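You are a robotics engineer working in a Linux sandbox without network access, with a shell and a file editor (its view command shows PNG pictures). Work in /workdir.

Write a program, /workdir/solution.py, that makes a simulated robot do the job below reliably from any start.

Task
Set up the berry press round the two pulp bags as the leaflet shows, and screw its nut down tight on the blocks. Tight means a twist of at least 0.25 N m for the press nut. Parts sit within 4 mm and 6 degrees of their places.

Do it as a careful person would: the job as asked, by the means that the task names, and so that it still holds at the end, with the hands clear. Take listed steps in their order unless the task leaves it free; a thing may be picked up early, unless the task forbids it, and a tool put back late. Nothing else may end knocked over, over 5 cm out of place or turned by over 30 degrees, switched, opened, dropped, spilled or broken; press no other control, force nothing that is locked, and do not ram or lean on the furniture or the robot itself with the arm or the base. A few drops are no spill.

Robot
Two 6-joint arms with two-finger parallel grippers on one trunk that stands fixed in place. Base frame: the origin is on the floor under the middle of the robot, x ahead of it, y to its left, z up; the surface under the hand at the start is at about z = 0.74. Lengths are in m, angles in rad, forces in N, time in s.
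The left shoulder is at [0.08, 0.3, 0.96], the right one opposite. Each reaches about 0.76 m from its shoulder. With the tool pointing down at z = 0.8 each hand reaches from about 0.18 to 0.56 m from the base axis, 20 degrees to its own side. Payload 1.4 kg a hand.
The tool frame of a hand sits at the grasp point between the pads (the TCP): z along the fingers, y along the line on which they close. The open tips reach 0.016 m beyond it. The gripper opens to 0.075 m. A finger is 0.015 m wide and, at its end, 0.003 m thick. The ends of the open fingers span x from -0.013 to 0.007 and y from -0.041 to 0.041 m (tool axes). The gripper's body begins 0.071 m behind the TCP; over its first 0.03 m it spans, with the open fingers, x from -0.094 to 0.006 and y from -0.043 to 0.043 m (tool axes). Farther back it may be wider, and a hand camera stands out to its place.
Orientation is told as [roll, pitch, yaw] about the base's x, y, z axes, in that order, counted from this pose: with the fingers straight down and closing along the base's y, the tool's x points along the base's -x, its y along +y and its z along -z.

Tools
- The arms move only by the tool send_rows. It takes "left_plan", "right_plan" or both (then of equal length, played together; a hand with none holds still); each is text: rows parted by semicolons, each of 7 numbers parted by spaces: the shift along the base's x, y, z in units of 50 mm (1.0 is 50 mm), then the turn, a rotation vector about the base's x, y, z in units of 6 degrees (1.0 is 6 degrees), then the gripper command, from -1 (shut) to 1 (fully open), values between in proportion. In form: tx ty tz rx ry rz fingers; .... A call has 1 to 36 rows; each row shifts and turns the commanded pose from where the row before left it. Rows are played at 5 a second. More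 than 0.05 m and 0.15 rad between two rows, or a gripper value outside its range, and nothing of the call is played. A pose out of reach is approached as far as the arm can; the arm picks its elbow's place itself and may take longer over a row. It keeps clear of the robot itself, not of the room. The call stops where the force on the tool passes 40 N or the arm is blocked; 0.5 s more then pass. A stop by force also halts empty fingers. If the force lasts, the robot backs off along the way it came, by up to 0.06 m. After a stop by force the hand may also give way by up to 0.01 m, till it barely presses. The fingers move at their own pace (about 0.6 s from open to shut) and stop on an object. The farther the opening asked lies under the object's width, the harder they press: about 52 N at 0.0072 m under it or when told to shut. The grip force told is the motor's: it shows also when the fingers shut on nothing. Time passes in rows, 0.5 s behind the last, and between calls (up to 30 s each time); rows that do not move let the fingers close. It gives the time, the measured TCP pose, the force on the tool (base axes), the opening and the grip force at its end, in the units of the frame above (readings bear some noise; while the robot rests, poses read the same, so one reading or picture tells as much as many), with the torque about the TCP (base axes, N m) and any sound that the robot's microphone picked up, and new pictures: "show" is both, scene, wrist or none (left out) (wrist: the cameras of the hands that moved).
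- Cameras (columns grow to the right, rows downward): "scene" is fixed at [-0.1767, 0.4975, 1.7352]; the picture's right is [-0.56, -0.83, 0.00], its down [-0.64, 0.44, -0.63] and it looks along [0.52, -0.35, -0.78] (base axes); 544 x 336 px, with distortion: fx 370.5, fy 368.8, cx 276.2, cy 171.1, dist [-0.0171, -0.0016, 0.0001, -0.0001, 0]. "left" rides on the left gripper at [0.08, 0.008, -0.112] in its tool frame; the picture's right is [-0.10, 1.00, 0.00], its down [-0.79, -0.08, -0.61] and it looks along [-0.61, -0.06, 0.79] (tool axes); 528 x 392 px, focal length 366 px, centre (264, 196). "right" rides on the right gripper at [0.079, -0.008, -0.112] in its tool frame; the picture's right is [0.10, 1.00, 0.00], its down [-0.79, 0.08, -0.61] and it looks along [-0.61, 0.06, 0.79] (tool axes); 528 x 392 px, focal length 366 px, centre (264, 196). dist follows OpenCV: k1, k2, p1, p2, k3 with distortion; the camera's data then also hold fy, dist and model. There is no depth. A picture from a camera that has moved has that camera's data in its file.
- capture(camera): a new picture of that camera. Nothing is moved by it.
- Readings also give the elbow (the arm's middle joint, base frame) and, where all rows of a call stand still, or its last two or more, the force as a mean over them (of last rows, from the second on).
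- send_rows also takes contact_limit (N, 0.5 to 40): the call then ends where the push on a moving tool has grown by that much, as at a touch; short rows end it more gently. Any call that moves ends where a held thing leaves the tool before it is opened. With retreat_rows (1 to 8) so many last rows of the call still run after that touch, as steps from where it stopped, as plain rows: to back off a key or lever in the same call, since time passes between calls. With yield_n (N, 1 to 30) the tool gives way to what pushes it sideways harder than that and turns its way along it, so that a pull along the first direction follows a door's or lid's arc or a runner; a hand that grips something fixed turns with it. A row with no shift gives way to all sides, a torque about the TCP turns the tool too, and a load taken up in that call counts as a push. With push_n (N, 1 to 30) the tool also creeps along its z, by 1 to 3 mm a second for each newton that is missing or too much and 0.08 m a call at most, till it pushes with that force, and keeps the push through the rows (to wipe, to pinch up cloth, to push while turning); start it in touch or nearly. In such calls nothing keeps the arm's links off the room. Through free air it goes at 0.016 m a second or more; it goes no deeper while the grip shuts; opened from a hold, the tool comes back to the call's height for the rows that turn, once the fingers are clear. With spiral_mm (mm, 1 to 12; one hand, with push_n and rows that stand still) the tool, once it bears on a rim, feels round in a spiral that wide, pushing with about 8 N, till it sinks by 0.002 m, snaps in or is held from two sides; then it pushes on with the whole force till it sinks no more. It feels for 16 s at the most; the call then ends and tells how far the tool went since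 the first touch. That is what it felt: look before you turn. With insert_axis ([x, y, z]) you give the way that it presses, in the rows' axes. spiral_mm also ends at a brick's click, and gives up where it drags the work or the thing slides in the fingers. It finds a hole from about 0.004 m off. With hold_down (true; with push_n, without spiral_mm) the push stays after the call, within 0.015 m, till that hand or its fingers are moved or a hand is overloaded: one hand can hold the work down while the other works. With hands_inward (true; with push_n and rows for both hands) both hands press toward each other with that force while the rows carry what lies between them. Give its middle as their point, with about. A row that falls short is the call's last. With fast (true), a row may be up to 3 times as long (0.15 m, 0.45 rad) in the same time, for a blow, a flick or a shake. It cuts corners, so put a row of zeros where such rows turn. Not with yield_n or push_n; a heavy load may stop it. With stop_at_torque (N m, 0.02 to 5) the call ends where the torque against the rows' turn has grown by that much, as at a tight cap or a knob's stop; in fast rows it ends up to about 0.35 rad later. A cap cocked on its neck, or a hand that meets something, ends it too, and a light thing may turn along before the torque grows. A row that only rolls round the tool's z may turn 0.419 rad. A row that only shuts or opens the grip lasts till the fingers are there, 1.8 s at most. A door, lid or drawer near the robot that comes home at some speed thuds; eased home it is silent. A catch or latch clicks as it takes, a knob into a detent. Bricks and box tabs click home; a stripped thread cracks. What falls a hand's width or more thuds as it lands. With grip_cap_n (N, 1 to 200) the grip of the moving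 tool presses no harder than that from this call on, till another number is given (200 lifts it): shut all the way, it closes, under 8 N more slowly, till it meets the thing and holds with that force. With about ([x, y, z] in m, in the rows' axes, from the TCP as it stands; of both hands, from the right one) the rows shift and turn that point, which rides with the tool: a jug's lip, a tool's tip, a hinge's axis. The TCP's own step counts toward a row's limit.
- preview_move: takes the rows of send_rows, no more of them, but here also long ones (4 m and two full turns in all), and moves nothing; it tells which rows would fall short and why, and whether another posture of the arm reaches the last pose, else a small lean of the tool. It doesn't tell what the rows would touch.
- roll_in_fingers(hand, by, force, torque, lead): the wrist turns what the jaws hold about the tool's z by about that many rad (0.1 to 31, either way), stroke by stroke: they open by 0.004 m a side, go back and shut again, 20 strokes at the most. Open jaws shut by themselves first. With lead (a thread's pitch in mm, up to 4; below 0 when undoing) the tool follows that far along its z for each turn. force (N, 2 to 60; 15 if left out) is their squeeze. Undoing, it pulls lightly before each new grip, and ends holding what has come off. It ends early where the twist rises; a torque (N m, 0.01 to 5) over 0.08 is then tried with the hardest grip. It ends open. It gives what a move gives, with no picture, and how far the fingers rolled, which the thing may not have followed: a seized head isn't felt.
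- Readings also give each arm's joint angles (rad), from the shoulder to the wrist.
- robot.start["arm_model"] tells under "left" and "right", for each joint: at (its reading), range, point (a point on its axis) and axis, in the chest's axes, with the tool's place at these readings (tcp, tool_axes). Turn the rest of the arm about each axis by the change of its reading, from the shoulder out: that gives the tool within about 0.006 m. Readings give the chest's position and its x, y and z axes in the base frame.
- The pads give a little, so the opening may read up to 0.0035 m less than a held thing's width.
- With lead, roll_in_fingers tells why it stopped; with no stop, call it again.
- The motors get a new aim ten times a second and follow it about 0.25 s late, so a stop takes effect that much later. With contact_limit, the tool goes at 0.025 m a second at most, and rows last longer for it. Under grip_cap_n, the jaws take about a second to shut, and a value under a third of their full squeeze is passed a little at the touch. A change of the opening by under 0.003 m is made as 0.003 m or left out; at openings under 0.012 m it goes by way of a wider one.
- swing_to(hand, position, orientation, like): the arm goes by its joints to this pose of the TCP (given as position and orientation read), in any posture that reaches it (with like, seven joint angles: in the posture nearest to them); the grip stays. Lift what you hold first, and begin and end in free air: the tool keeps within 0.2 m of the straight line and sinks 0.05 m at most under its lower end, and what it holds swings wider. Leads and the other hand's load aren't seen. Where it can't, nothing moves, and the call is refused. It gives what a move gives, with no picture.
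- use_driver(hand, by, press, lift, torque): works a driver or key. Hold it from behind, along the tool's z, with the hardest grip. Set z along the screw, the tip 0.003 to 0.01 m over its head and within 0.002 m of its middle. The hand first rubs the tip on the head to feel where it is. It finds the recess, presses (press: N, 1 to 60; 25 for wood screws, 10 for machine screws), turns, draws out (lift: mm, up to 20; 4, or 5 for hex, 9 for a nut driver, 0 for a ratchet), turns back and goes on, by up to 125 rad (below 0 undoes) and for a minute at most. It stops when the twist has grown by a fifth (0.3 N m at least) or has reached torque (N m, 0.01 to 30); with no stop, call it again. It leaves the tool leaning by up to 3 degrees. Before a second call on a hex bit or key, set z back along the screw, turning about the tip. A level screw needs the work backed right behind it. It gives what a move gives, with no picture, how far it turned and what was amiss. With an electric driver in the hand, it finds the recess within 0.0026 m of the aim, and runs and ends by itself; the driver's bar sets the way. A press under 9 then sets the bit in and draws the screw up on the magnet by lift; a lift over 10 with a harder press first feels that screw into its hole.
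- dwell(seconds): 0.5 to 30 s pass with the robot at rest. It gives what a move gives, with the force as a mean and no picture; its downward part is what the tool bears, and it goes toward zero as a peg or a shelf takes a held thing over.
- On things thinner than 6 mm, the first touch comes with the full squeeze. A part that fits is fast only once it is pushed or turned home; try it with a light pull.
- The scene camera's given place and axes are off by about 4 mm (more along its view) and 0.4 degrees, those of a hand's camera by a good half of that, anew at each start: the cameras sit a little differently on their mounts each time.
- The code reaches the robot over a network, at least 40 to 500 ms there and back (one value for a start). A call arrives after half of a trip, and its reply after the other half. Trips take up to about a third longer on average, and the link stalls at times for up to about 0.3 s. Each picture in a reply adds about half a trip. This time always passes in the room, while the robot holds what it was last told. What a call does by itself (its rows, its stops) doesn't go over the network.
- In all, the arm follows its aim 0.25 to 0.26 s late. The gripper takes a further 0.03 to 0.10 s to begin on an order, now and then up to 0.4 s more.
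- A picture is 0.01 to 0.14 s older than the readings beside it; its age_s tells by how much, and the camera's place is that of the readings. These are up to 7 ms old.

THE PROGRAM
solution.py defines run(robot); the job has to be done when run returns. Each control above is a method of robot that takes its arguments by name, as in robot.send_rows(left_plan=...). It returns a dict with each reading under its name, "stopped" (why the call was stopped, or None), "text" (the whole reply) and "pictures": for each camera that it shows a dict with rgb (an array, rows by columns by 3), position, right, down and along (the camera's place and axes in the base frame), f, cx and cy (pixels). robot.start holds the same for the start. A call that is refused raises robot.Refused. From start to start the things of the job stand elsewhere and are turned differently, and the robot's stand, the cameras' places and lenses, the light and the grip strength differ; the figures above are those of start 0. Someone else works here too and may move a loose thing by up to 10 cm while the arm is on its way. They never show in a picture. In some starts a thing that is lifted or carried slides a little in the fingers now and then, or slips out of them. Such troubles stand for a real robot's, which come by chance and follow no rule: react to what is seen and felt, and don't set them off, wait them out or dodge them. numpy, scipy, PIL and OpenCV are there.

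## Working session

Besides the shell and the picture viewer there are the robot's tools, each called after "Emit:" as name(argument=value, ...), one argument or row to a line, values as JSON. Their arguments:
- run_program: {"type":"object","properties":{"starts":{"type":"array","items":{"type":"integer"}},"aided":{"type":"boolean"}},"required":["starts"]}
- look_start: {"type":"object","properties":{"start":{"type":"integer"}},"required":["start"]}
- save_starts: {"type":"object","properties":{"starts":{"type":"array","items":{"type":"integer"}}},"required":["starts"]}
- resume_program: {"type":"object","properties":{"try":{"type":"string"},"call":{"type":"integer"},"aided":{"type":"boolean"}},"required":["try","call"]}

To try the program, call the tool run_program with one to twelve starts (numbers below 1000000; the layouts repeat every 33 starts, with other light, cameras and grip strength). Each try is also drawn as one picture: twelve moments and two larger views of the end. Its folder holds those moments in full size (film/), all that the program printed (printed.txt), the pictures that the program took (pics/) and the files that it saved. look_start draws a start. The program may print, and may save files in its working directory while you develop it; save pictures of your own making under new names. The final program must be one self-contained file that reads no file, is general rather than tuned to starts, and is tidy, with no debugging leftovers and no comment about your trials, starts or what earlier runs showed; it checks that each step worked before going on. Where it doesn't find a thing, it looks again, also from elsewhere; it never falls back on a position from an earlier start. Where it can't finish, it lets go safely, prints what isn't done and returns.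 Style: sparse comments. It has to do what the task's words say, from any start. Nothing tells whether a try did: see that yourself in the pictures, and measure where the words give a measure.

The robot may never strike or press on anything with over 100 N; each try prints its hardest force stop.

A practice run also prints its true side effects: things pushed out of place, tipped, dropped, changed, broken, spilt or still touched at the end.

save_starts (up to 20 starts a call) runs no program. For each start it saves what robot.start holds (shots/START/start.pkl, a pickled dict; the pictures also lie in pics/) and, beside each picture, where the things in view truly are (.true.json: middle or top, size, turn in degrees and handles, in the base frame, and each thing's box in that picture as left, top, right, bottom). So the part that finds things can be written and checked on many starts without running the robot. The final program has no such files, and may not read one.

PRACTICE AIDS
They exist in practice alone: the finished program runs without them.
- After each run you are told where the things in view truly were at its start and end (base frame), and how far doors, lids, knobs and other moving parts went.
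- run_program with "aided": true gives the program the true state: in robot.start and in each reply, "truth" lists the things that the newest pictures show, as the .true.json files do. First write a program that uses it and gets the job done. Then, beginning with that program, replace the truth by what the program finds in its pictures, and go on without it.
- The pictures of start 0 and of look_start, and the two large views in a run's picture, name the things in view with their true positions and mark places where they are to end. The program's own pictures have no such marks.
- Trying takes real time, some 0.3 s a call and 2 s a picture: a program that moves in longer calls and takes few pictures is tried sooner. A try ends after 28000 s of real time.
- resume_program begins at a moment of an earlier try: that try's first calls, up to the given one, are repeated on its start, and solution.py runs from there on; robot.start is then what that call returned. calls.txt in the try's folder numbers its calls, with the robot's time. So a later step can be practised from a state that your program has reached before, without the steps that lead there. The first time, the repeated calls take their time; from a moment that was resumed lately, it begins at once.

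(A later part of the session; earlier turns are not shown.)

```bash
cd /workdir && sed -i -E "s/sub\('(p[0-9]+_[a-z]+)'/sub('src\/\1.py'/" /tmp/e.py && python3 /tmp/e.py && cat /tmp/a.py && cat src/p1_base.py src/p2_mesh.py src/p3_shapes.py
```

```text
exec(open('/workdir/dev/off.py').read())
for call in (6,46,85,229):
    j=offline('026_start110',call); p=j.planner
    t=max(j.scene.of('block'),key=lambda t:t.T[0,3]); t0=time.time()
    plan=p.shove(t)
    print(call,desc(t),plan and (plan[0].side,plan[1][:3,3],plan[2],plan[3],plan[4][:3,3],yaw_of(plan[4])/DEG, min(p.grip_cost(a,t,at=plan[4]).min() for a in j.arms)),time.time()-t0)
"""Sets up the berry press as its leaflet shows, and screws the nut down.

Models of the parts are matched to the edges in the wrist pictures. One Kalman filter keeps the parts' poses
and the arms' calibration, and every grip and path is chosen by checking reach and clearance against them.
"""
import itertools
import math

import cv2
import numpy as np
from scipy.linalg import block_diag
from scipy.spatial import cKDTree
from scipy.spatial.transform import Rotation

MM = 1e-3
DEG = math.pi / 180
TABLE = 0.74
SIDES = ("left", "right")
X, Y, UP = np.eye(3)
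DOWN = np.diag([-1.0, 1.0, -1.0])


class Setback(Exception):
    """A step went wrong in a way that a fresh look and a new try may mend."""


# ---------------------------------------------------------------- geometry

def rot(v):
    v = np.array(v, float)
    return Rotation.from_rotvec(v.reshape(-1, 3)).as_matrix().reshape(v.shape + (3,))


def turn(axis, angle):
    K = np.cross(np.eye(3), axis)
    return np.eye(3) + np.multiply.outer(np.sin(angle), K) + np.multiply.outer(1 - np.cos(angle), K @ K)


def rotvec(R):
    return Rotation.from_matrix(R.reshape(-1, 3, 3)).as_rotvec().reshape(R.shape[:-1])


def pose(R=np.eye(3), p=(0, 0, 0)):
    T = np.zeros(np.broadcast_shapes(R.shape[:-2], np.shape(p)[:-1]) + (4, 4))
    T[..., :3, :3], T[..., :3, 3], T[..., 3, 3] = R, p, 1
    return T


def flat(x, y, z, yaw=0.0):
    return pose(turn(UP, yaw), np.stack(np.broadcast_arrays(x, y, z), -1))


def inv(T):
    R = T[..., :3, :3].swapaxes(-1, -2)
    return pose(R, -(R @ T[..., :3, 3:])[..., 0])


def apply(T, P):
    return P @ T[..., :3, :3].swapaxes(-1, -2) + (T[..., :3, 3] if np.ndim(P) == 1 else T[..., None, :3, 3])


def shifted(T, d):
    return pose(T[..., :3, :3], T[..., :3, 3] + d)


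def nudged(T, d):
    return pose(rot(d[..., 3:]) @ T[..., :3, :3], T[..., :3, 3] + d[..., :3])


def gap(A, B):
    """The shift and turn that take pose A to pose B."""
    return np.concatenate([B[..., :3, 3] - A[..., :3, 3], rotvec(B[..., :3, :3] @ A[..., :3, :3].swapaxes(-1, -2))], -1)


def between(A, B, count):
    return nudged(A, np.linspace(0, 1, count)[:, None] * gap(A, B))


def azimuth(v):
    return math.atan2(v[1], v[0])


def yaw_of(T):
    return azimuth(T[:, 0])


def lean_of(T):
    return math.acos(np.clip(T[2, 2], -1, 1))


def wrap(a):
    return (a + math.pi) % (2 * math.pi) - math.pi


def norm(v):
    return np.linalg.norm(v, axis=-1)


def unit(v):
    return v / np.maximum(norm(v), 1e-12)[..., None]


def carried(arm):
    """Takes a twist about one point to the same twist about a point `arm` away."""
    A = np.eye(6)
    A[:3, 3:] = np.cross(arm, np.eye(3))
    return A


def spread(shift, angle):
    return np.diag(np.r_[np.broadcast_to(shift, 3) * MM, np.broadcast_to(angle, 3) * DEG] ** 2)

# ---------------------------------------------------------------- meshes

BLUE, RED, PURPLE, WOOD, BRASS, DARK, WHITE, UNSEEN, STEEL = range(9)


def prism(outline, z0, z1):
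    return np.array([[(x, y, z) for x, y in outline] for z in (z0, z1)], float)


def box(x0, x1, y0, y1, z0, z1):
    return prism([(x0, y0), (x1, y0), (x1, y1), (x0, y1)], z0, z1)


def lathe(profile, n):
    a = np.arange(n) * 2 * math.pi / n
    return np.array([np.c_[r * np.cos(a), r * np.sin(a), np.full(n, z)] for r, z in profile])


def moved(rings, p=(0, 0, 0), degrees=(0, 0, 0)):
    return rings @ rot(np.multiply(degrees, DEG)).T + p


class Shape:
    """A mesh made of solids; each solid is a stack of closed rings (in mm) and a material."""

    def __init__(self, solids):
        verts, quads, edges, owner, stuff, first = [], [], [], [], [], [0]
        for k, (rings, material) in enumerate(solids):
            rings = np.concatenate([rings[:1] * 0 + rings[0].mean(0), rings, rings[:1] * 0 + rings[-1].mean(0)]) * MM
            m, n = rings.shape[:2]
            v = np.arange(m * n).reshape(m, n)
            w = np.roll(v, -1, 1)
            q = np.stack([v[:-1], w[:-1], w[1:], v[1:]], -1).reshape(-1, 4)
            P = rings.reshape(-1, 3)[q]
            if (np.cross(P[:, 2] - P[:, 0], P[:, 3] - P[:, 1]) * P.mean(1)).sum() < 0:
                q = q[:, ::-1]
            f = v[:-1] + first[-1]
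            v0 = sum(map(len, verts))
            edges += [np.stack([v[1:-1] + v0, w[1:-1] + v0, f[:-1], f[1:]], -1).reshape(-1, 4),
                      np.stack([v[1:-2] + v0, v[2:-1] + v0, f[1:-1], np.roll(f, 1, 1)[1:-1]], -1).reshape(-1, 4)]
            verts.append(rings.reshape(-1, 3))
            quads.append(q + v0)
            owner += [k] * len(q)
            stuff += [material] * len(q)
            first.append(first[-1] + len(q))
        self.verts, self.quads, self.edges = np.vstack(verts), np.vstack(quads), np.vstack(edges)
        self.owner, self.stuff, self.first = np.array(owner), np.array(stuff), first
        P = self.verts[self.quads]
        self.cross = np.cross(P[:, 2] - P[:, 0], P[:, 3] - P[:, 1])
        self.normals, self.middles = unit(self.cross), P.mean(1)
        self.sharp = (self.normals[self.edges[:, 2]] * self.normals[self.edges[:, 3]]).sum(1) < 0.6
        self.lo, self.hi = self.verts.min(0), self.verts.max(0)
        self.centre = (self.lo + self.hi) / 2
        self.radius = norm(self.verts - self.centre).max()
        self.balance = 0.75 * np.average(self.middles, 0, (self.cross * self.middles).sum(1))
        self.clouds, self.tree = {}, None
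        corners = self.verts[self.edges[self.sharp, :2]]
        step = max(4 * MM, self.radius / 16)
        line = np.vstack([np.linspace(a, b, int(3 * norm(b - a) / step) + 2) for a, b in corners])
        line = line[np.unique(np.floor(line / step), axis=0, return_index=True)[1]]
        self.probes = np.vstack([line, self.cloud(self.radius / 5)[0]])

    def cloud(self, step):
        """Evenly spread surface points, with their normals and materials."""
        if step not in self.clouds:
            rng = np.random.default_rng(0)
            area = norm(self.cross) / 2
            f = rng.choice(len(area), int(8 * area.sum() / step ** 2) + 50, p=area / area.sum())
            s, t = rng.random((2, len(f), 1))
            a, b, c, d = self.verts[self.quads[f]].transpose(1, 0, 2)
            P = (a * (1 - s) + b * s) * (1 - t) + (d * (1 - s) + c * s) * t
            cell = np.c_[np.floor(P / step), np.round(self.normals[f] * 0.7)]
            keep = np.unique(cell, axis=0, return_index=True)[1]
            self.clouds[step] = P[keep], self.normals[f[keep]], self.stuff[f[keep]]
        return self.clouds[step]

    def distance(self, P, far):
        if self.tree is None:
            self.tree = cKDTree(self.cloud(max(1.2 * MM, self.radius / 70))[0], balanced_tree=False)
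        d = np.full(P.shape[:-1], far)
        near = ((P > self.lo - far) & (P < self.hi + far)).all(-1)
        d[near] = np.minimum(self.tree.query(P[near], eps=0.1, distance_upper_bound=far)[0], far)
        return d


class Render:
    """What a camera sees of some (shape, pose) pairs: a face per pixel, and the visible edges."""

    def __init__(self, view, eye, things):
        self.view, self.things = view, things
        h, w = view.size
        self.face = np.full((h, w), -1, np.int32)
        self.near = np.zeros((h, w), np.float32)
        self.seen, planes, stuff, thing, solid, base = {}, [], [], [], [], 0
        us, vs = (np.arange(w, dtype=np.float32) - view.cx) / view.f, (np.arange(h, dtype=np.float32) - view.cy) / view.f
        for k, (shape, T) in enumerate(things):
            M = inv(eye) @ T
            c = apply(M, shape.centre)
            if (abs(c[0]) - c[2] * w / 2 / view.f > 1.3 * shape.radius
                    or abs(c[1]) - c[2] * h / 2 / view.f > 1.2 * shape.radius):
                continue
            V, N, C = apply(M, shape.verts), shape.normals @ M[:3, :3].T, apply(M, shape.middles)
            offset = (N * C).sum(1)
            front = offset < -1e-7
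            plane = (N / np.where(front, offset, -1.0)[:, None]).astype(np.float32)
            pix = np.clip(view.project(V), -3000, 3000)[shape.quads]
            drawn = (front & (V[shape.quads, 2].min(1) > 0.008) & (pix.max(1) > 0).all(1) & (pix.min(1) < (w, h)).all(1))
            for a, b in zip(shape.first, shape.first[1:]):
                fs = a + np.flatnonzero(drawn[a:b])
                if not len(fs):
                    continue
                fs = fs[np.argsort(-norm(C[fs]))]
                x0, y0 = np.maximum(pix[fs].min((0, 1)), 0).astype(int)
                x1, y1 = np.minimum(pix[fs].max((0, 1)) + 2, (w, h)).astype(int)
                ids = np.full((y1 - y0, x1 - x0), -1, np.int32)
                for f, poly in zip(fs.tolist(), np.round((pix[fs] - (x0, y0)) * 8).astype(np.int32)):
                    cv2.fillConvexPoly(ids, poly, f, 8, 3)
                near = plane[ids, 0] * us[x0:x1] + plane[ids, 1] * vs[y0:y1, None] + plane[ids, 2]
                near = np.minimum(near, 1 / V[shape.quads[fs], 2].min())
                win = (ids >= 0) & (near > self.near[y0:y1, x0:x1])
                self.near[y0:y1, x0:x1][win] = near[win]
                self.face[y0:y1, x0:x1][win] = ids[win] + base
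            self.seen[k] = V, C, front, base
            planes.append(plane)
            stuff.append(shape.stuff)
            thing.append(np.full(len(N), k))
            solid.append(shape.owner + base)
            base += len(N)
        self.planes = np.vstack(planes + [np.zeros((1, 3))])
        self.stuff = np.concatenate(stuff + [[BLUE]])
        self.thing = np.concatenate(thing + [[-1]])
        self.solid = np.concatenate(solid + [[-1]])

    def at(self, pix):
        h, w = self.view.size
        return self.face[np.clip(np.round(pix[:, 1]).astype(int), 0, h - 1), np.clip(np.round(pix[:, 0]).astype(int), 0, w - 1)]

    def edges(self, k, step=4.0):
        """Points on thing k's visible edges: own coordinates, outward picture normals, materials within and without."""
        if k not in self.seen:
            return None
        shape, view = self.things[k][0], self.view
        V, C, front, base = self.seen[k]
        E = shape.edges
        fa, fb = front[E[:, 2]], front[E[:, 3]]
        E = E[((fa != fb) | (fa & shape.sharp)) & (V[E[:, :2], 2].min(1) > 0.02) & (shape.stuff[E[:, 2]] != UNSEEN)]
        A, B = view.project(V[E[:, 0]]), view.project(V[E[:, 1]])
        count = np.diff(np.floor(np.r_[0, np.cumsum(np.minimum(norm(B - A), 800))] / step)).astype(int)
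        i = np.repeat(np.arange(len(E)), count)
        t = ((np.arange(len(i)) - np.repeat(np.cumsum(count) - count, count) + 0.5) / count[i])[:, None]
        E, along = E[i], unit(B - A)[i]
        P = V[E[:, 0]] * (1 - t) + V[E[:, 1]] * t
        pix = view.project(P)
        own = np.where(front[E[:, 2]], E[:, 2], E[:, 3])
        n = along[:, ::-1] * (1, -1)
        n *= np.where(((view.project(C[own]) - pix) * n).sum(1) > 0, -1, 1)[:, None]
        inner, outer = self.at(pix - 1.8 * n), self.at(pix + 2.2 * n)
        ok = view.inside(pix, 3) & (self.solid[inner] == shape.owner[own] + base)
        for f in (np.where(self.solid[inner] == self.solid[outer], inner, -1), outer):
            ok &= (self.planes[f] * P).sum(1) * (1 - 0.005 / P[:, 2]) < 1
        ok &= self.stuff[outer] != UNSEEN
        if not ok.any():
            return None
        E, t = E[ok], t[ok]
        return dict(points=shape.verts[E[:, 0]] * (1 - t) + shape.verts[E[:, 1]] * t, normal=n[ok], ends=E[:, :2], t=t,
                    inner=shape.stuff[own[ok]], outer=self.stuff[outer[ok]], behind=self.thing[outer[ok]],
                    solid=shape.owner[own[ok]], rim=front[E[:, 2]] != front[E[:, 3]])



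# ---------------------------------------------------------------- the things (mm)
# Half-round parts have their origin at the middle of their circle and bulge toward +x.

FLOOR, PLATFORM, SPINDLE_TOP = 38.5, 42.2, 193.0
BAG_HEIGHT, BOARD_HEIGHT, BLOCK_HEIGHT = 62.0, 36.0, 26.0
SOCKET = np.array([11.5, 83.2, 79.5])
STAVES = (np.arange(8) - 3.5) * 22.0
SEATS = (-33, 33)
CORNERS = [(x, y, *(0, 0.6)[::k * x * y]) for x, y in ((1, 1), (-1, 1), (-1, -1), (1, -1)) for k in (1, -1)]
HANDLE_HEIGHT = 26.2


def segment(radius, chord, z):
    a = np.linspace(-1, 1, 17) * math.acos(chord / radius)
    return np.c_[radius * np.cos(a), radius * np.sin(a), np.full(17, z)]


def press_solids():
    yield lathe([(97.2, 34.2), (105.1, 54), (100.9, 54), (100.7, FLOOR)], 48), RED
    yield lathe([(63.8, FLOOR), (63.8, PLATFORM)], 40), RED
    yield box(-81.5, 81.5, -1.2, 1.2, FLOOR, 47.8), RED
    yield lathe([(7.5, PLATFORM), (7.5, SPINDLE_TOP - 4), (5.6, SPINDLE_TOP)], 16), STEEL
    yield moved(lathe([(7.8, 0), (7.8, 24.7)], 16), (-103.8, 0, 38.8), (0, -106, 0)), RED
    for a in (0, 120, 240):
        yield moved(box(78, 121.1, -13.9, 13.9, 0, 6.4), degrees=(0, 0, a)), RED
        yield moved(box(78, 88.4, -10.9, 10.9, 6.4, 34.2), degrees=(0, 0, a)), RED


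def bag_solids():
    profile = [(7, 0.3), (3, 6), (0.8, 14), (0, 28), (0.2, 42), (1.2, 52), (3, 58), (9, BAG_HEIGHT)]
    yield np.array([segment(62.1 - inset, 9.9 + inset, z) for inset, z in profile]), PURPLE


def half_solids():
    for a in STAVES:
        yield moved(box(66.2, 74.8, -10.5, 10.5, 0.5, 94.7), degrees=(0, 0, a)), WOOD
    for z in (14.2, 66.3):
        section = np.array([(74.8, 0, z), (77.7, 0, z), (77.7, 0, z + 12.1), (74.8, 0, z + 12.1)])
        yield np.array([moved(section, degrees=(0, 0, a)) for a in np.linspace(-85.4, 85.4, 17)]), DARK
    for sign in (-1, 1):
        yield moved(lathe([(6.8, -19.8), (6.8, 0), (4.6, 0), (4.6, -19)], 16), SOCKET * (1, sign, 1)), DARK


def board_solids():
    yield np.array([segment(63.1, 8.9, z) for z in (0.5, 14)]), WOOD
    yield box(25.4, 42.6, -40.7, 40.7, 14, 35.8), WOOD


def staple_solids():
    yield np.array([[(x * (16.8 - d - a), y * (5.1 - d - b), z) for x, y, a, b in CORNERS]
                    for d, z in ((0.6, 25), (0, 25.6), (0, 42.7), (0.6, 43.3))]), BRASS
    for x in (-11.1, 11.1):
        yield moved(lathe([(1.15, 0.15), (2.6, 4.2), (2.6, 25)], 10), (x, 0, 0)), STEEL


def nut_solids():
    yield lathe([(34.1, 0.3), (34.1, 5.9)], 32), DARK
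    yield lathe([(16.9, 5.9), (16.9, 36), (8.2, 36), (8.2, 7)], 24), DARK
    ball = [(8.3 * math.cos(a * DEG), 53 + 8.3 * math.sin(a * DEG)) for a in (-25, 0, 25, 50, 75)]
    for a in (-90, 90):
        yield moved(lathe([(5, 16), (5, 46.4)] + ball, 12), (0, 0, HANDLE_HEIGHT), (0, a, 0)), DARK


def holder_solids(loaded):
    yield box(-55.9, 55.9, -20, 20, 0.4, 27.9), WOOD
    for x in SEATS if loaded else ():
        yield box(x - 16.3, x + 16.3, -4.4, 4.4, 28, 47.8), BRASS


def leaflet_solids():
    yield np.array([[(x, -96, 3), (x, -93, 2), (x, 58, 263), (x, 55, 265)] for x in (-210, 210)], float), WHITE
    yield box(-210, 210, -94, 96, 0, 3), WHITE


def finger_solids(sign):
    rings = [(16, 7.5, -3, 0.2, 2), (6, 7.5, -12, 0, 4), (-12, 7.5, -25, 0.5, 7), (-40, 8, -52, 2.5, 18),
             (-53, 8.5, -74, 3.6, 23), (-62, 8.5, -92, 3.8, 23)]
    yield np.array([[(a, c, z), (a, d, z), (b, d, z), (b, c, z)] for z, a, b, c, d in rings]) * (1, sign, 1), DARK
    yield box(-92, 9, -36, 24, -72, -60) * (1, sign, 1), UNSEEN


def palm_solids():
    yield box(-94, 6, -44, 44, -88, -71), UNSEEN
    yield box(-92, -70, -16, 16, -112, -88), UNSEEN
    yield moved(lathe([(30, -192), (30, -88)], 12), (-44, 0, 0)), UNSEEN


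def camera_solids(sign):
    yield moved(box(-16, 80, -4, 4, -126, -118), degrees=(0, 0, sign * 5)), UNSEEN
    yield moved(moved(box(-11, 11, -11, 11, -11, 11), degrees=(0, -37.7, 0)), (88, 0, -122), (0, 0, sign * 5.7)), UNSEEN


def wrist_solids():
    yield moved(lathe([(33, 30), (33, 90)], 12), degrees=(0, 90, 0)), UNSEEN
    yield box(-35, 50, -38, 38, 30, 105), UNSEEN


SHAPES = {name: Shape(solids) for name, solids in dict(
    press=press_solids(), bag=bag_solids(), half=half_solids(), board=board_solids(), staple=staple_solids(),
    nut=nut_solids(), block=[(box(-54.8, 54.8, -12.8, 12.8, 0.5, 25.8), WOOD)], holder=holder_solids(False),
    loaded_holder=holder_solids(True), leaflet=leaflet_solids(),
    finger_a=finger_solids(1), finger_b=finger_solids(-1), palm=palm_solids(),
    left_camera=camera_solids(1), right_camera=camera_solids(-1), wrist=wrist_solids(),
    link=[(lathe([(42, -35), (42, 50), (34, 90), (34, 250)], 10), UNSEEN)],
    shelf=[(box(-80, 160, -430, 430, 830, 890), UNSEEN)]).items()}
SHELF = SHAPES["shelf"], pose()
```

```bash
cd /workdir && cat src/p4_view.py src/p5_arm.py src/p6_drive.py
```

```text
# ---------------------------------------------------------------- pictures

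# material, log(R/G), log(B/G), log brightness against the table, and the three spreads
COLOURS = [
    (BLUE, -0.17, 0.14, -0.1, 0.05, 0.05, 0.5),
    (RED, 0.95, 0.0, -0.5, 0.28, 0.08, 0.6),
    (PURPLE, 0.6, 0.42, -0.6, 0.2, 0.13, 0.6),
    (WOOD, 0.32, -0.4, -0.6, 0.09, 0.12, 0.6),
    (WOOD, 0.16, -0.33, 0.0, 0.06, 0.1, 0.5),
    (BRASS, 0.28, -1.15, -0.3, 0.12, 0.35, 0.6),
    (BRASS, 0.01, -0.38, 0.55, 0.06, 0.22, 0.2),
    (DARK, -0.02, 0.0, -1.3, 0.07, 0.07, 0.55),
    (WHITE, 0.02, -0.04, 0.2, 0.06, 0.07, 0.4),
]


def tones(rgb):
    c = np.log(rgb.astype(np.float32) + 8)
    return np.dstack([c[..., 0] - c[..., 1], c[..., 2] - c[..., 1], c.mean(2)])


def table_tone(rgb, last=None):
    """The table's colour and brightness. It is the bluest thing in the first picture."""
    t = tones(cv2.resize(rgb, None, fx=0.25, fy=0.25, interpolation=cv2.INTER_AREA)).reshape(-1, 3)
    t = t[t[:, 2] > 3.9]
    if last is None:
        last = np.median(t[np.argsort(t[:, 0] - t[:, 1])[:1500]], 0)
    t = t[(np.abs(t[:, :2] - last[:2]) < 0.09).all(1)]
    return np.r_[np.median(t[:, :2], 0), np.percentile(t[:, 2], 65)] if len(t) > 600 else last


def camera_pose(picture):
    u, _, vt = np.linalg.svd(np.array([picture[k] for k in ("right", "down", "along")], float).T)
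    return pose(u @ vt, picture["position"])


class View:
    def __init__(self, picture, tone):
        self.rgb = picture["rgb"]
        self.size = self.rgb.shape[:2]
        self.f, self.cx, self.cy = picture["f"], picture["cx"], picture["cy"]
        self.smooth = cv2.GaussianBlur(self.rgb.astype(np.float32), (0, 0), 0.7)
        t = tones(self.smooth) - np.float32(tone - (COLOURS[0][1], COLOURS[0][2], 0))
        like = np.zeros(self.size + (8,), np.float32)
        for m, *row in COLOURS:
            mean, spread = np.float32(row[:3]), np.float32(row[3:])
            d = (((t - mean) / spread) ** 2).sum(2)
            like[..., m] += (1 + d / 8) ** -5.5 / spread.prod()
        like[..., UNSEEN] = 0.01
        self.chance = like / like.sum(2, keepdims=True)

    def project(self, P):
        return P[..., :2] / np.maximum(P[..., 2:], 1e-3) * self.f + (self.cx, self.cy)

    def inside(self, pix, margin=0):
        return ((pix >= margin) & (pix < np.array(self.size[::-1]) - 1 - margin)).all(-1)

    def matches(self, pix, edge, reach):
        """For each edge point, the strengths and offsets of the three best picture edges along its normal."""
        s = np.arange(-reach - 4, reach + 5)
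        at = (pix[:, None] + s[:, None] * edge["normal"][:, None]).astype(np.float32)
        sample = lambda img: cv2.remap(img, at, None, cv2.INTER_LINEAR, borderMode=cv2.BORDER_REPLICATE)
        colour = sample(self.smooth)
        slope = norm(colour[:, 2:] - colour[:, :-2])[:, 2:-2]
        level = colour.mean(2)[:, 4:-4]
        chance = np.concatenate([sample(self.chance[..., :4]), sample(self.chance[..., 4:])], 2)
        own = chance[np.arange(len(pix)), :, np.minimum(edge["inner"], UNSEEN)]
        before, after = (own[:, :-8] + own[:, 1:-7] + own[:, 2:-6]) / 3, (own[:, 8:] + own[:, 7:-1] + own[:, 6:-2]) / 3
        a, b, c = slope[:, :-2], slope[:, 1:-1], slope[:, 2:]
        strength = np.clip((b / (level + 25) - 0.03) / 0.15, 0, 1) * ((b >= a) & (b > c))
        alike = (edge["inner"] == edge["outer"]) | (edge["inner"] == STEEL)
        steel = (edge["inner"] == STEEL)[:, None]
        strength *= np.where(alike[:, None], 0.6 * np.where(steel, 0.7, np.minimum(before, after) + 0.15 * before),
                             np.clip(1.3 * (before - after), 0, 1) + 0.15 * before)
        offset = s[4:-4] + np.clip(0.5 * (a - c) / np.minimum(a - 2 * b + c, -1e-3), -0.5, 0.5)
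        strength *= self.inside(at[:, 4:-4], 1)
        best = np.argsort(-strength, 1)[:, :3]
        return np.take_along_axis(strength, best, 1), np.take_along_axis(offset, best, 1)



# ---------------------------------------------------------------- the arms

BASE, OFFSET, GAIN, SAG, TOOL, MOUNT, DRIFT = (slice(i, i + 6) for i in range(0, 42, 6))
CALIBRATION_SPREAD = np.r_[[3 * MM] * 3, [0.008] * 3, [0.012] * 6, [0.008] * 6, [0.02] * 6, [3 * MM] * 3, [0.04] * 3,
                           [2.5 * MM] * 3, [0.005] * 3, 0.001, 0.0015, 0.0015, 0.003, 0.003, 0.003]
LEAST_BEND = 0.27
STIFFNESS = np.array([330, 250, 250, 16.5, 16.5, 10])
WEIGHT = dict(bag=2.8, half=1.4, staple=0.4, board=0.5, block=0.4, nut=2.0)


class Arm:
    """Kinematics of one arm, as it reads itself and as it truly stands (by the calibration found so far)."""

    def __init__(self, start, side):
        model, joints = start["arm_model"][side], [0, 1, 3, 4, 5, 6]
        self.side, self.sign = side, 1 if side == "left" else -1
        self.limits, self.home = np.array(model["range"])[joints], np.array(model["at"])[joints]
        p, roll = np.array(model["point"])[joints], np.array(model["axis"][6])
        wrist = p[5] + roll * ((p[4] - p[5]) @ roll)
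        self.foot = np.r_[p[0, :2], p[1, 2]] + start["chest position"]
        self.lengths = norm(p[1, :2] - p[0, :2]), norm(p[2] - p[1]), norm(p[3] - p[2]), norm(wrist - p[3])
        self.straight = self.home[2] - math.acos(unit(p[2] - p[1]) @ unit(p[3] - p[2]))
        self.wrist = np.array(model["tool_axes"]) @ (wrist - model["tcp"])
        self.limits[2, 0], self.limits[4] = self.straight + LEAST_BEND, (0.25, math.pi - 0.25)
        self.calibration = np.zeros(42)
        self.update(start)
        self.camera = inv(self.read) @ camera_pose(start["pictures"][side])
        self.command, self.bias, self.adrift, self.asked = self.q.copy(), np.zeros(6), 0.0, self.opening
        self.load = self.view = None

    def own(self, q):
        """This arm's version of a posture given for the left arm."""
        return np.array(q) if self.sign > 0 else np.multiply(q, (-1, 1, 1, 1, -1, -1)) + (0, 0, 0, 0, math.pi, 0)

    def update(self, reply):
        R = Rotation.from_euler("xyz", reply[self.side + "_orientation"]).as_matrix() @ DOWN
        self.read = pose(R, reply[self.side + "_position"])
        self.q, self.opening = self.inverse(self.read), reply[self.side + "_opening"]

    def forward(self, q):
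        """Poses of the upper arm, forearm, wrist and tool."""
        q1, q2, q3, q4, q5, q6 = np.moveaxis(q, -1, 0)
        yaw = turn(UP, q1)
        upper, fore, wrist = (yaw @ turn(Y, a) for a in (q2, q2 + q3 - self.straight, q2 + q3 + q4 - math.pi))
        tool = wrist @ turn(X, math.pi / 2 - q5) @ turn(UP, -q6) @ DOWN
        steps = np.array([yaw[..., 0], upper[..., 2], fore[..., 2], -wrist[..., 2]])
        p = self.foot + np.cumsum((steps.T * self.lengths).T, 0)
        return np.array([pose(upper, p[0]), pose(fore, p[1]), pose(wrist, p[3]), pose(tool, p[3] - tool @ self.wrist)])

    def inverse(self, T, least_bend=0.0):
        out, upper, fore, drop = self.lengths
        w = apply(T, self.wrist) - self.foot
        q1 = np.arctan2(w[..., 1], w[..., 0])
        M = turn(UP, -q1) @ T[..., :3, :3] @ DOWN
        pitch = np.arctan2(M[..., 0, 2], M[..., 2, 2])
        r, z = norm(w[..., :2]) - out + drop * np.sin(pitch), w[..., 2] + drop * np.cos(pitch)
        bend = np.arccos(np.clip((r * r + z * z - upper ** 2 - fore ** 2) / (2 * upper * fore), -1, math.cos(least_bend)))
        q2, q3 = np.arctan2(r, z) - np.arctan2(fore * np.sin(bend), upper + fore * np.cos(bend)), bend + self.straight
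        return np.stack([q1, q2, q3, pitch + math.pi - q2 - q3, np.arccos(np.clip(-M[..., 1, 2], -1, 1)),
                         -np.arctan2(M[..., 1, 0], M[..., 1, 1])], -1)

    def misreading(self, q, c):
        upper, fore, wrist, tool = self.forward(q)
        weight = apply(tool, np.array([-0.044, 0, -0.08]))
        lever = [np.cross(F[..., :3, k], weight - F[..., :3, 3])[..., 2] for F, k in ((upper, 1), (fore, 1), (wrist, 1), (wrist, 0))]
        lever = np.stack([0 * lever[0]] + lever + [0.1 * tool[..., 2, 1]], -1)
        return c[..., OFFSET] + c[..., DRIFT] + c[..., GAIN] * (q - self.home) + c[..., SAG] * lever

    def ends(self, c):
        return nudged(pose(p=self.foot), c[..., BASE]) @ pose(p=-self.foot), nudged(pose(), c[..., TOOL])

    def links(self, q, c=None):
        c = self.calibration if c is None else c
        base, tool = self.ends(c)
        links = base @ self.forward(q + self.misreading(q, c))
        links[3] = links[3] @ tool
        return links

    def hand(self, q=None):
        return self.links(self.q if q is None else q)[3]

    def eye(self, q, c=None):
        c = self.calibration if c is None else c
        return self.links(q, c)[3] @ nudged(self.camera, c[..., MOUNT])

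    def reach(self, T):
        """The joint readings at which the hand truly has pose T."""
        base, tool = self.ends(self.calibration)
        q = self.inverse(inv(base) @ T @ inv(tool), 0.1)
        return q - self.misreading(q - self.misreading(q, self.calibration), self.calibration)

    def give(self, q, point, force):
        """How far the joints give way to a downward force at a point of the tool."""
        height = apply(self.forward(q[..., None, :] + np.vstack([np.zeros(6), np.eye(6) * 1e-5]))[3], point)[..., 2]
        return force * (height[..., :1] - height[..., 1:]) * 1e5 / STIFFNESS

    def sag(self, q):
        return self.give(q, apply(self.load.T, self.load.shape.centre), WEIGHT[self.load.kind]) if self.load else 0.0

    def slack(self, q):
        return np.minimum(q - self.limits[:, 0], self.limits[:, 1] - q).min(-1)

    def raised(self, q, rise, pull=0.0, least_bend=LEAST_BEND + 0.04):
        """The posture with the hand that much higher and nearer to the shoulder, as far as the joints allow."""
        shift = rise * UP - pull * np.array([math.cos(q[0]), math.sin(q[0]), 0])
        return np.clip(self.inverse(shifted(self.forward(q)[3], shift), least_bend), self.limits[:, 0] + 0.04, self.limits[:, 1] - 0.04)

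    def bodies(self, q, opening):
        upper, fore, wrist, tool = self.links(q)
        finger = np.multiply.outer(opening / 2, Y)
        parts = [("finger_a", tool @ pose(p=finger)), ("finger_b", tool @ pose(p=-finger)), ("palm", tool),
                 (self.side + "_camera", tool), ("wrist", wrist), ("link", fore), ("link", upper)]
        return [(SHAPES[name], T) for name, T in parts]


# ---------------------------------------------------------------- moving

WIDEST = 0.075
STICTION = np.array([1.4, 3.2, 1.5, 8.8, 8, 9.6]) * 1e-3


class Shot:
    """A wrist picture, with how both arms stood when it was taken."""

    def __init__(self, arm, view, arms):
        self.arm, self.view = arm, view
        self.stance = {a: (a.q.copy(), a.opening) for a in arms}
        self.eye = arm.eye(arm.q)


class Driver:
    """Plays joint paths as rows, leading each joint by what its friction takes away."""

    def __init__(self, robot):
        self.robot = robot
        self.arms = [Arm(robot.start, side) for side in SIDES]
        self.tone = {arm: table_tone(robot.start["pictures"][arm.side]["rgb"]) for arm in self.arms}

    def shot(self, arm, picture):
        tone = self.tone[arm]
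        self.tone[arm] = tone + (table_tone(picture["rgb"], tone) - tone) * (0.4, 0.4, 1)
        arm.view = View(picture, self.tone[arm])
        return Shot(arm, arm.view, self.arms)

    def capture(self, arm):
        return self.shot(arm, self.robot.capture(camera=arm.side)["pictures"][arm.side])

    def paced(self, arm, corners, pace, origin=None):
        """Joint positions, one a row, from the origin (or where the arm is) through the corners, easing in and out."""
        corners = np.vstack([arm.q if origin is None else origin, corners])
        fine = np.vstack([np.linspace(a, b, 8, endpoint=False) for a, b in zip(corners, corners[1:])] + [corners[-1]])
        tool = arm.forward(fine)[3]
        step = gap(tool[:-1], tool[1:])
        effort = np.max([norm(step[:, :3]), norm(step[:, 3:]) * 0.28, np.abs(np.diff(fine, axis=0)).max(1) * 0.28], 0)
        along = np.r_[0, np.cumsum(effort + 1e-9)]
        count = math.ceil(along[-1] / pace)
        speed = np.minimum(np.minimum(np.arange(count + 2), np.arange(count + 2)[::-1]) + 1, 3) if count > 2 else np.ones(count)
        at = np.cumsum(speed) / speed.sum() * along[-1]
        return np.array([np.interp(at, along, column) for column in fine.T]).T

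    def play(self, paths, hold=2, free=True, look=False, **options):
        """Returns the reply, with "halted" telling whether the paths were cut short, and the pictures as "shots".

        What a free move misses by is learned: after a halt as an error in the commanded pose, else as the joints' bias.
        """
        length, commands = max(map(len, paths.values())) + hold, {}
        for arm, path in paths.items():
            before = np.vstack([[arm.q] * 4, path])[:len(path)]
            lead = STICTION * np.tanh((path - before) / (0.55 * STICTION + 0.001)) - arm.bias - arm.sag(path)
            command = np.clip(arm.inverse(arm.forward(path + lead)[3], LEAST_BEND + 0.005), arm.limits[:, 0] + 0.005, arm.limits[:, 1] - 0.005)
            commands[arm] = command[np.minimum(np.arange(length), len(path) - 1)]
        reply = self.send(commands, look, **options)
        for arm, path in paths.items():
            if free and not reply["halted"]:
                error = arm.q - path[-1]
                arm.command = arm.command + arm.adrift * error
                arm.bias = np.clip(arm.bias + 0.5 * (1 - arm.adrift) * error, -0.03, 0.03)
                arm.adrift *= 0.6
        return reply

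    def send(self, commands, look=False, **options):
        rows = {}
        for arm, command in commands.items():
            tool = arm.forward(np.vstack([arm.command, command]))[3]
            rows[arm] = gap(tool[:-1], tool[1:])
        split = np.max([np.ceil(np.maximum(norm(r[:, :3]) / 0.049, norm(r[:, 3:]) / 0.148) + 1e-9) for r in rows.values()], 0)
        for arm, r in rows.items():
            r = np.repeat(r / split[:, None], split.astype(int), 0) / np.repeat([0.05, 6 * DEG], 3)
            rows[arm] = [" ".join("%.5f" % v for v in [*row, 2 * arm.asked / WIDEST - 1]) for row in r]
        for first in range(0, int(split.sum()), 36):
            plans = {arm.side + "_plan": ";".join(r[first:first + 36]) for arm, r in rows.items()}
            show = "wrist" if look and first + 36 >= split.sum() else "none"
            try:
                reply = dict(self.robot.send_rows(show=show, **plans, **options))
            except self.robot.Refused as refusal:
                raise Setback(f"a move was refused: {refusal}")
            reply["halted"] = bool(reply["stopped"]) or "out of reach" in reply["text"]
            if reply["halted"]:
                break
        for arm in self.arms:
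            arm.update(reply)
        for arm, command in commands.items():
            arm.command, arm.adrift = (arm.q, 1.0) if reply["halted"] else (command[-1], arm.adrift)
        pictures = reply.get("pictures") or {}
        reply["shots"] = [self.shot(arm, pictures[arm.side]) if arm.side in pictures else self.capture(arm)
                          for arm in commands if look]
        return reply

    def jaws(self, arm, opening, rows=2, **options):
        arm.asked = min(opening, WIDEST)
        return self.send({arm: np.array([arm.command] * rows)}, **options)
```

```bash
cd /workdir && cat src/p7_scene.py src/p8_find.py
```

```text
# ---------------------------------------------------------------- keeping track

STANDING = spread((6, 6, 0.3), (0.3, 0.3, 6))
FITTED = spread((5, 5, 0.3), (0.3, 0.3, 2.5))
TUMBLED = spread((6, 6, 3), (4, 4, 6))
MODEL_ERROR = dict(bag=spread(0.5, 0.8), leaflet=spread(3, 1), press=spread(0.25, 0.12), half=spread(0.25, 0.2),
                   finger=spread(0.5, 0.4), staple=spread(0.2, 0.6))


class Thing:
    """A thing's pose is in the base frame, or in the tool frame while an arm holds it."""

    def __init__(self, kind, T, slot):
        self.kind, self.shape, self.T, self.slot = kind, SHAPES[kind], T, slot
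        self.holder, self.side, self.tries = None, None, 0

    def where(self, q=None):
        return self.holder.hand(q) @ self.T if self.holder else self.T

    def middle(self):
        return apply(self.where(), self.shape.centre)


class Fit:
    """How well a thing's model sits on a picture: edge points tried, share of them matched, share of its own colour."""

    def __init__(self, count=0, edges=0.0, colour=0.0):
        self.count, self.edges, self.colour = count, edges, colour
        self.good = count >= 15 and edges > 0.36 and colour > 0.4
        self.gone = count >= 25 and colour < 0.25
        self.bad = self.gone or count >= 25 and edges < 0.25


class Scene:
    def __init__(self, arms):
        self.arms, self.things = arms, []
        self.slots = {arm: slice(42 * i, 42 * i + 42) for i, arm in enumerate(arms)}
        self.P = np.diag(np.tile(CALIBRATION_SPREAD, 2) ** 2)
        self.posture = {arm: arm.q for arm in arms}
        self.table = None

    def of(self, kind):
        return [t for t in self.things if t.kind == kind]

    def add(self, kind, T, cov):
        self.things.append(Thing(kind, T, slice(len(self.P), len(self.P) + 6)))
        self.P = block_diag(self.P, cov)
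        return self.things[-1]

    def put(self, thing, T, cov, holder=None):
        thing.T, thing.holder = T, holder
        self.P[thing.slot], self.P[:, thing.slot] = 0, 0
        self.loosen(thing, cov)

    def loosen(self, thing, cov):
        self.P[thing.slot, thing.slot] += cov

    def state(self):
        return self.P.copy(), [(t, t.T) for t in self.things], [a.calibration for a in self.arms], dict(self.posture)

    def restore(self, state, step=None):
        P, things, calibrations, posture = state
        step = np.zeros(len(P)) if step is None else step
        self.P, self.things, self.posture = P.copy(), [t for t, _ in things], dict(posture)
        for thing, T in things:
            thing.T = nudged(T, step[thing.slot])
        for arm, c in zip(self.arms, calibrations):
            arm.calibration = c + step[self.slots[arm]]

    def age(self, shot):
        """The part of an arm's error that no calibration explains fades as the arm moves."""
        for arm, (q, _) in shot.stance.items():
            keep = math.exp(-np.abs(q - self.posture[arm]).max() / 0.5 - 0.01)
            drift = np.arange(len(self.P))[self.slots[arm]][DRIFT]
            self.P[drift] *= keep
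            self.P[:, drift] *= keep
            self.P[drift, drift] += (1 - keep ** 2) * CALIBRATION_SPREAD[DRIFT] ** 2
            arm.calibration = np.r_[arm.calibration[:DRIFT.start], keep * arm.calibration[DRIFT]]
            self.posture[arm] = q

    def render(self, shot):
        shot.eye = shot.arm.eye(shot.stance[shot.arm][0])
        bodies = [(t.shape, t.where(shot.stance[t.holder][0] if t.holder else None)) for t in self.things]
        bodies += shot.arm.bodies(*shot.stance[shot.arm])[:3] + [SHELF]
        bodies += [body for arm in self.arms if arm is not shot.arm for body in arm.bodies(*shot.stance[arm])]
        return Render(shot.view, shot.eye, bodies)

    def sensitivity(self, arm, q, frame):
        """The pose of an arm's hand or camera, and its twist for each unit of the state."""
        T = frame(np.tile(q, (43, 1)), arm.calibration + np.vstack([np.zeros(42), np.eye(42) * 1e-5]))
        A = np.zeros((6, len(self.P)))
        A[:, self.slots[arm]] = gap(T[0], T[1:]).T * 1e5
        return T[0], A

    def evidence(self, shot, render, wanted):
        """For each wanted thing and finger in view: its edge points, and how they move with the state."""
        eye, camera = self.sensitivity(shot.arm, shot.stance[shot.arm][0], shot.arm.eye)
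        hands = {a: self.sensitivity(a, q, lambda q, c: a.links(q, c)[3]) for a, (q, _) in shot.stance.items()}
        for k, thing in enumerate(self.things + ["finger_a", "finger_b"]):
            edge = render.edges(k) if thing in wanted else None
            if edge is None or len(edge["points"]) < 8:
                continue
            finger, (shape, T) = isinstance(thing, str), render.things[k]
            holder, origin = shot.arm if finger else thing.holder, apply(T, shape.centre)
            M = -carried(origin - eye[:3, 3]) @ camera
            axes = np.eye(6)
            if holder:
                hand, twist = hands[holder]
                M += carried(origin - hand[:3, 3]) @ twist
                axes = block_diag(hand[:3, :3], hand[:3, :3])
            if not finger:
                M[:, thing.slot] += carried(origin - T[:3, 3]) @ axes
            W = apply(T, edge["points"])
            C, n = apply(inv(eye), W), edge["normal"]
            g = (np.c_[n, -(n * C[:, :2]).sum(1) / C[:, 2]] * shot.view.f / C[:, 2:]) @ eye[:3, :3].T
            depth = np.r_[origin - eye[:3, 3], 0, 0, 0] * max(0.004, 0.3 * MM / shape.radius)
            error = MODEL_ERROR.get("finger" if finger else thing.kind, spread(0.25, 0.35)) + np.outer(depth, depth)
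            yield dict(thing=thing, index=k, edge=edge, pix=shot.view.project(C), M=M, error=error,
                       J=np.c_[g, np.cross(W - origin, g)], blur=np.maximum(0.8, 0.3 * MM * shot.view.f / C[:, 2]))

    def solve(self, items, step, rounds):
        """Annealed least squares on the edge matches. Returns the step from the prior state, and the new covariance."""
        M = np.vstack([item["M"] for item in items])
        C = M @ self.P @ M.T + block_diag(*[item["error"] for item in items])
        prior = -M @ step
        z = np.zeros(len(M))
        for share in np.linspace(0, 1, rounds):
            H, b = [], []
            for item, twist in zip(items, z.reshape(-1, 6)):
                J, (strength, offset) = item["J"], item["matches"]
                width = np.maximum(item["blur"], item["reach"] * 0.55 * 0.22 ** share)
                w = strength * np.exp(-0.5 * ((offset - (J @ twist)[:, None]) / width[:, None]) ** 2)
                total = w.sum(1)
                item["matched"] = total / (total + 0.15)
                weight = 0.3 * item["matched"] / width ** 2
                H.append(J.T @ (J * weight[:, None]))
                b.append(J.T @ (weight * (w * offset).sum(1) / (total + 1e-9)))
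            H = block_diag(*H)
            gain = np.linalg.inv(np.eye(len(M)) + H @ C)
            y = gain @ (np.concatenate(b) - H @ prior)
            z = prior + C @ y
        PM = self.P @ M.T
        P = self.P - PM @ gain @ H @ PM.T
        return PM @ y, (P + P.T) / 2

    def observe(self, shot, wanted=None):
        """Updates the state from one picture. Returns a Fit for each thing."""
        self.age(shot)
        wanted = self.things + ["finger_a", "finger_b"] * (not shot.arm.load) if wanted is None else wanted
        prior, step, reaches, fits = self.state(), np.zeros(len(self.P)), {}, {t: Fit() for t in self.things}
        for _ in range(5):
            render = self.render(shot)
            items = list(self.evidence(shot, render, wanted))
            if not items:
                self.restore(prior)
                return fits
            for item in items:
                C = item["M"] @ self.P @ item["M"].T + item["error"]
                doubt = math.sqrt(((item["J"] @ C) * item["J"]).sum(1).mean())
                last = reaches.get(item["thing"])
                item["reach"] = reaches[item["thing"]] = int(np.clip(last / 2.2 if last else 2.5 * doubt + 3, 4, 48))
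                item["matches"] = shot.view.matches(item["pix"], item["edge"], item["reach"])
            before = step
            step, P = self.solve(items, before, 6)
            if max(item["reach"] for item in items) <= 5:
                break
            self.restore(prior, step)
        owner, stuff = render.thing[render.face], np.minimum(render.stuff[render.face], UNSEEN)
        colour = np.take_along_axis(shot.view.chance, stuff[..., None], 2)[..., 0]
        for item in items:
            own = colour[(owner == item["index"]) & (stuff != UNSEEN)]
            fits[item["thing"]] = Fit(len(item["pix"]), item["matched"].mean(), own.mean() if len(own) else 1.0)
        misfits = [item["thing"] for item in items if item["matched"].mean() < 0.28]
        if misfits:
            self.restore(prior)
            return {**self.observe(shot, [t for t in wanted if t not in misfits]), **{t: fits[t] for t in misfits}}
        self.restore(prior, step)
        self.P, shot.eye = P, shot.arm.eye(shot.stance[shot.arm][0])
        return fits


# ---------------------------------------------------------------- finding things

# how each kind may lie on the table (a turn, in degrees), the usual way first
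RESTS = dict(bag=[(0, 0, 0), (0, -90, 0), (0, 90, 0)], half=[(0, 0, 0), (0, 90, 0), (0, -90, 0), (0, 180, 0)],
             staple=[(90, 0, 0), (180, 0, 0), (0, 90, 0)], nut=[(0, 0, 0), (180, 0, 0), (119.5, 0, 0)],
             board=[(0, 0, 0), (0, 180, 0), (0, 133, 0), (0, -126, 0), (0, -90, 0)])


def rests_of(kind):
    """The poses in which a thing lies still, with its middle over the origin."""
    shape, rests = SHAPES[kind], []
    for R in rot(np.multiply(RESTS.get(kind, [(0, 0, 0)]), DEG)):
        low = (shape.verts @ R[2]).min() if R[2, 2] < 0.9 else 0
        rests.append(pose(R, -np.r_[R[:2] @ shape.centre, low]))
    return rests


def upset(kind, up):
    """How far a thing is turned from its usual rest, if `up` is the upward direction in its own frame."""
    alike = up @ rests_of(kind)[0][2, :3]
    if kind in ("staple", "block"):
        alike = norm(up[..., 1:]) if kind == "block" else np.abs(alike)
    return np.arccos(np.clip(alike, -1, 1))


def tipping(kind):
    """For all upward directions (a tree): the height of a thing's balance point, and how upset it may end if let go."""
    shape, n = SHAPES[kind], np.arange(4000) + 0.5
    z, turns = 1 - 2 * n / len(n), n * math.pi * (3 - math.sqrt(5))
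    ups = cKDTree(np.c_[np.sqrt(1 - z * z) * np.cos(turns), np.sqrt(1 - z * z) * np.sin(turns), z])
    height, near = ((shape.balance - shape.verts) @ ups.data.T).max(0), ups.query(ups.data, 30)[1]
    end = near[np.arange(len(n)), height[near[:, :12]].argmin(1)]
    for _ in range(8):
        end = end[end]
    return ups, height, upset(kind, ups.data[end])[near].max(1)


class Hull:
    """For each small cell over the table and each material, how well the pictures agree that it is there."""
    STEP = np.array([5, 5, 10]) * MM
    CORNER = np.array([0.14, -0.75, TABLE + 0.002])
    COUNT = (175, 300, 10)

    def __init__(self, scene, shots):
        self.cells = self.CORNER + self.STEP * np.moveaxis(np.indices(self.COUNT), 0, -1)
        cells = self.cells.reshape(self.COUNT[0], -1, 3).astype(np.float32)
        support, allowed = np.zeros(cells.shape[:2] + (8,), np.float32), np.ones(cells.shape[:2] + (8,), np.float32)
        for shot in shots:
            eye, render = shot.eye, scene.render(shot)
            hidden = cv2.dilate((render.thing[render.face] >= len(scene.things)).astype(np.uint8), np.ones((13, 13)))
            at = shot.view.project(apply(inv(eye).astype(np.float32), cells)).astype(np.float32)
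            chance = shot.view.chance * (1 - hidden[..., None])
            seen = np.dstack([cv2.remap(cv2.blur(chance[..., k:k + 4], (3, 3)), at, None, cv2.INTER_LINEAR) for k in (0, 4)])
            support += seen
            others = seen[..., 1:].sum(2, keepdims=True)
            allowed *= 1 - 0.85 * seen[..., :1] - 0.25 * (others - seen)
        self.value = (allowed * np.minimum(support / 1.5, 1)).reshape(self.COUNT + (8,))
        self.blue = support.reshape(self.value.shape)[:, :, 0, BLUE] > 0.8

    def table(self):
        """Lower and upper corner of the table top, as far as it was seen."""
        blue = cv2.morphologyEx(self.blue.astype(np.uint8), cv2.MORPH_OPEN, np.ones((3, 3))) > 0
        xs, ys = self.cells[blue.sum(1) > 25, 0, 0, 0], self.cells[0, blue.sum(0) > 20, 0, 1]
        return np.array([(xs.min(), ys.min()), (xs.max(), ys.max())])

    def index(self, P):
        return np.round((P - self.CORNER) / self.STEP).astype(int)

    def clear(self, shape, T):
        near = norm(self.cells - apply(T, shape.centre)) < shape.radius + 0.01
        near[near] = shape.distance(apply(inv(T), self.cells[near]), 0.02) < 0.012
        self.value[near] *= 0.1

    def candidates(self, kind, rest, area, count, spacing=10):
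        """The best poses for a kind of thing that lies on the table as in pose `rest`, with its middle in `area`."""
        shape, rng = SHAPES[kind], np.random.default_rng(0)
        P, N, stuff = shape.cloud(shape.radius / 14)
        inner, outer = apply(rest, P - 0.002 * N), P + 0.011 * N
        free = shape.distance(outer, 0.02) > 0.008
        outer = apply(rest, outer)
        top = self.STEP[2] * (self.COUNT[2] - 0.6)
        a, b = (rng.permutation(np.flatnonzero(m))[:130] for m in ((inner[:, 2] < top) & (stuff < UNSEEN),
                                                                   free & (outer[:, 2] > -0.002) & (outer[:, 2] < top) & (stuff < UNSEEN)))
        points, stuff = np.vstack([inner[a], outer[b]]), np.r_[stuff[a], stuff[b]]
        weight = np.r_[np.full(len(a), 1 / len(a)), np.full(len(b), -0.8 / len(b))].astype(np.float32)
        pad = int(shape.radius / self.STEP[0]) + 4
        value = np.pad(self.value, ((pad, pad), (pad, pad), (0, 0), (0, 0)))
        main = np.bincount(stuff).argmax()
        busy = cv2.blur(self.value[..., main].max(2), (pad, pad)) > 0.06
        xy = self.cells[:, :, 0, :2]
        spots = np.argwhere(busy & ((xy > area[0]) & (xy < area[1])).all(-1) & (np.indices(busy.shape).sum(0) % 2 == 0))
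        if not len(spots):
            return []
        yaws, strides = np.arange(0, 360, spacing) * DEG, np.array(value.strides) // 4
        first = (spots + pad) @ strides[:2]
        scores = np.array([value.ravel()[first[:, None] + np.c_[np.round(np.maximum(points @ turn(UP, yaw).T / self.STEP, (-999, -999, 0))),
                                                                stuff].astype(int) @ strides] @ weight for yaw in yaws])
        found, period = [], math.pi if kind in ("block", "nut", "holder", "loaded_holder") and not lean_of(rest) else 2 * math.pi
        while len(found) < count and scores.max() > 0.08:
            i, j = np.unravel_index(scores.argmax(), scores.shape)
            found.append((scores[i, j], flat(*xy[tuple(spots[j])], TABLE, yaws[i]) @ rest))
            alike = np.abs((yaws - yaws[i] + period / 2) % period - period / 2) < 16 * DEG
            scores[np.ix_(alike, norm(spots - spots[j]) * self.STEP[0] < 0.3 * shape.radius)] = -1
        return found


def best_shots(shots, shape, T, count):
    """The pictures that show most of a thing."""
    points, shares = apply(T, shape.cloud(shape.radius / 4)[0]), []
    for shot in shots:
        C = apply(inv(shot.eye), points)
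        pix = shot.view.project(C)
        hidden = np.abs(pix[:, 0] - shot.view.cx) < pix[:, 1] - 130
        shares.append((shot.view.inside(pix) & ~hidden & (pix[:, 1] < 335)).mean() * min(1, 0.4 / norm(C).mean()) ** 0.5)
    return [shots[i] for i in np.argsort(shares)[::-1][:count] if shares[i] > 0.1]


def trial(scene, shots, kind, T, cov=STANDING):
    """Fits a thing from a guess, without keeping it. Returns how well it sits in the pictures, and its pose."""
    state, fits = scene.state(), []
    thing = scene.add(kind, T, cov)
    for shot in best_shots(shots, thing.shape, T, 4):
        eye = shot.eye
        fits.append(scene.observe(shot, [thing])[thing])
        shot.eye = eye
        if len(fits) == 2 and not any(fit.good for fit in fits) and any(fit.bad for fit in fits):
            break
    T = thing.T
    scene.restore(state)
    counts = np.array([min(fit.count, 60) for fit in fits])
    return counts @ np.array([fit.edges * min(1, fit.colour / 0.6) for fit in fits]) / (counts.sum() + 8), T


def recalibrate(scene, shots):
    """Works the pictures through from scratch, starting at the present estimate."""
    scene.P = block_diag(np.diag(np.tile(CALIBRATION_SPREAD, 2) ** 2) * 0.3, *[FITTED] * len(scene.things))
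    press = scene.things[0]
    ordered = best_shots(shots, press.shape, press.T, len(shots))
    for shot in ordered + [s for s in shots if s not in ordered]:
        scene.observe(shot)


def find_press(scene, shots):
    found = Hull(scene, shots).candidates("press", pose(), [(0.3, -0.4), (0.8, 0.4)], 1, 360)
    if found:
        press = scene.add("press", found[0][1], spread((15, 15, 0.2), (0.2, 0.2, 8)))
        for shot in best_shots(shots, press.shape, press.T, len(shots)):
            scene.observe(shot)
        recalibrate(scene, shots)
        for shot in shots:
            scene.render(shot)


def find_part(scene, shots, hull, kind, hints=()):
    """Adds a thing of this kind to the scene if the pictures show one more of them. Hints are poses to try first."""
    def rounds():
        yield [(T, TUMBLED if kind != "staple" else spread(2, 2)) for T in hints]
        for rest in rests_of(kind):
            cov = TUMBLED if lean_of(rest) else STANDING * (4 if kind == "leaflet" else 1)
            yield [(T, cov) for _, T in hull.candidates(kind, rest, scene.table + [[0.01], [-0.01]], 12)]

    best = 0.45, None, None
    for guesses in rounds():
        for T, cov in guesses:
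            if best[0] < 0.68 and all(norm(t.middle() - apply(T, t.shape.centre)) > 0.015 for t in scene.of(kind)):
                best = max(best, (*trial(scene, shots, kind, T, cov), cov), key=lambda tried: tried[0])
        if best[0] > 0.56:
            break
    if best[1] is not None:
        hull.clear(SHAPES[kind], best[1])
        return scene.add(kind, *best[1:])


def count_staves(scene, shots):
    """A basket half looks much the same when it is turned by one stave, so the neighbouring poses are tried too."""
    for half in [half for half in scene.of("half") if not half.side]:
        scene.things.remove(half)
        tried = [trial(scene, shots, "half", half.T @ flat(0, 0, 0, k * (STAVES[1] - STAVES[0]) * DEG), FITTED) for k in (0, -1, 1)]
        scene.things.append(half)
        score, T = max(tried, key=lambda option: option[0])
        if score > tried[0][0] + 0.03:
            scene.put(half, T, FITTED)
```

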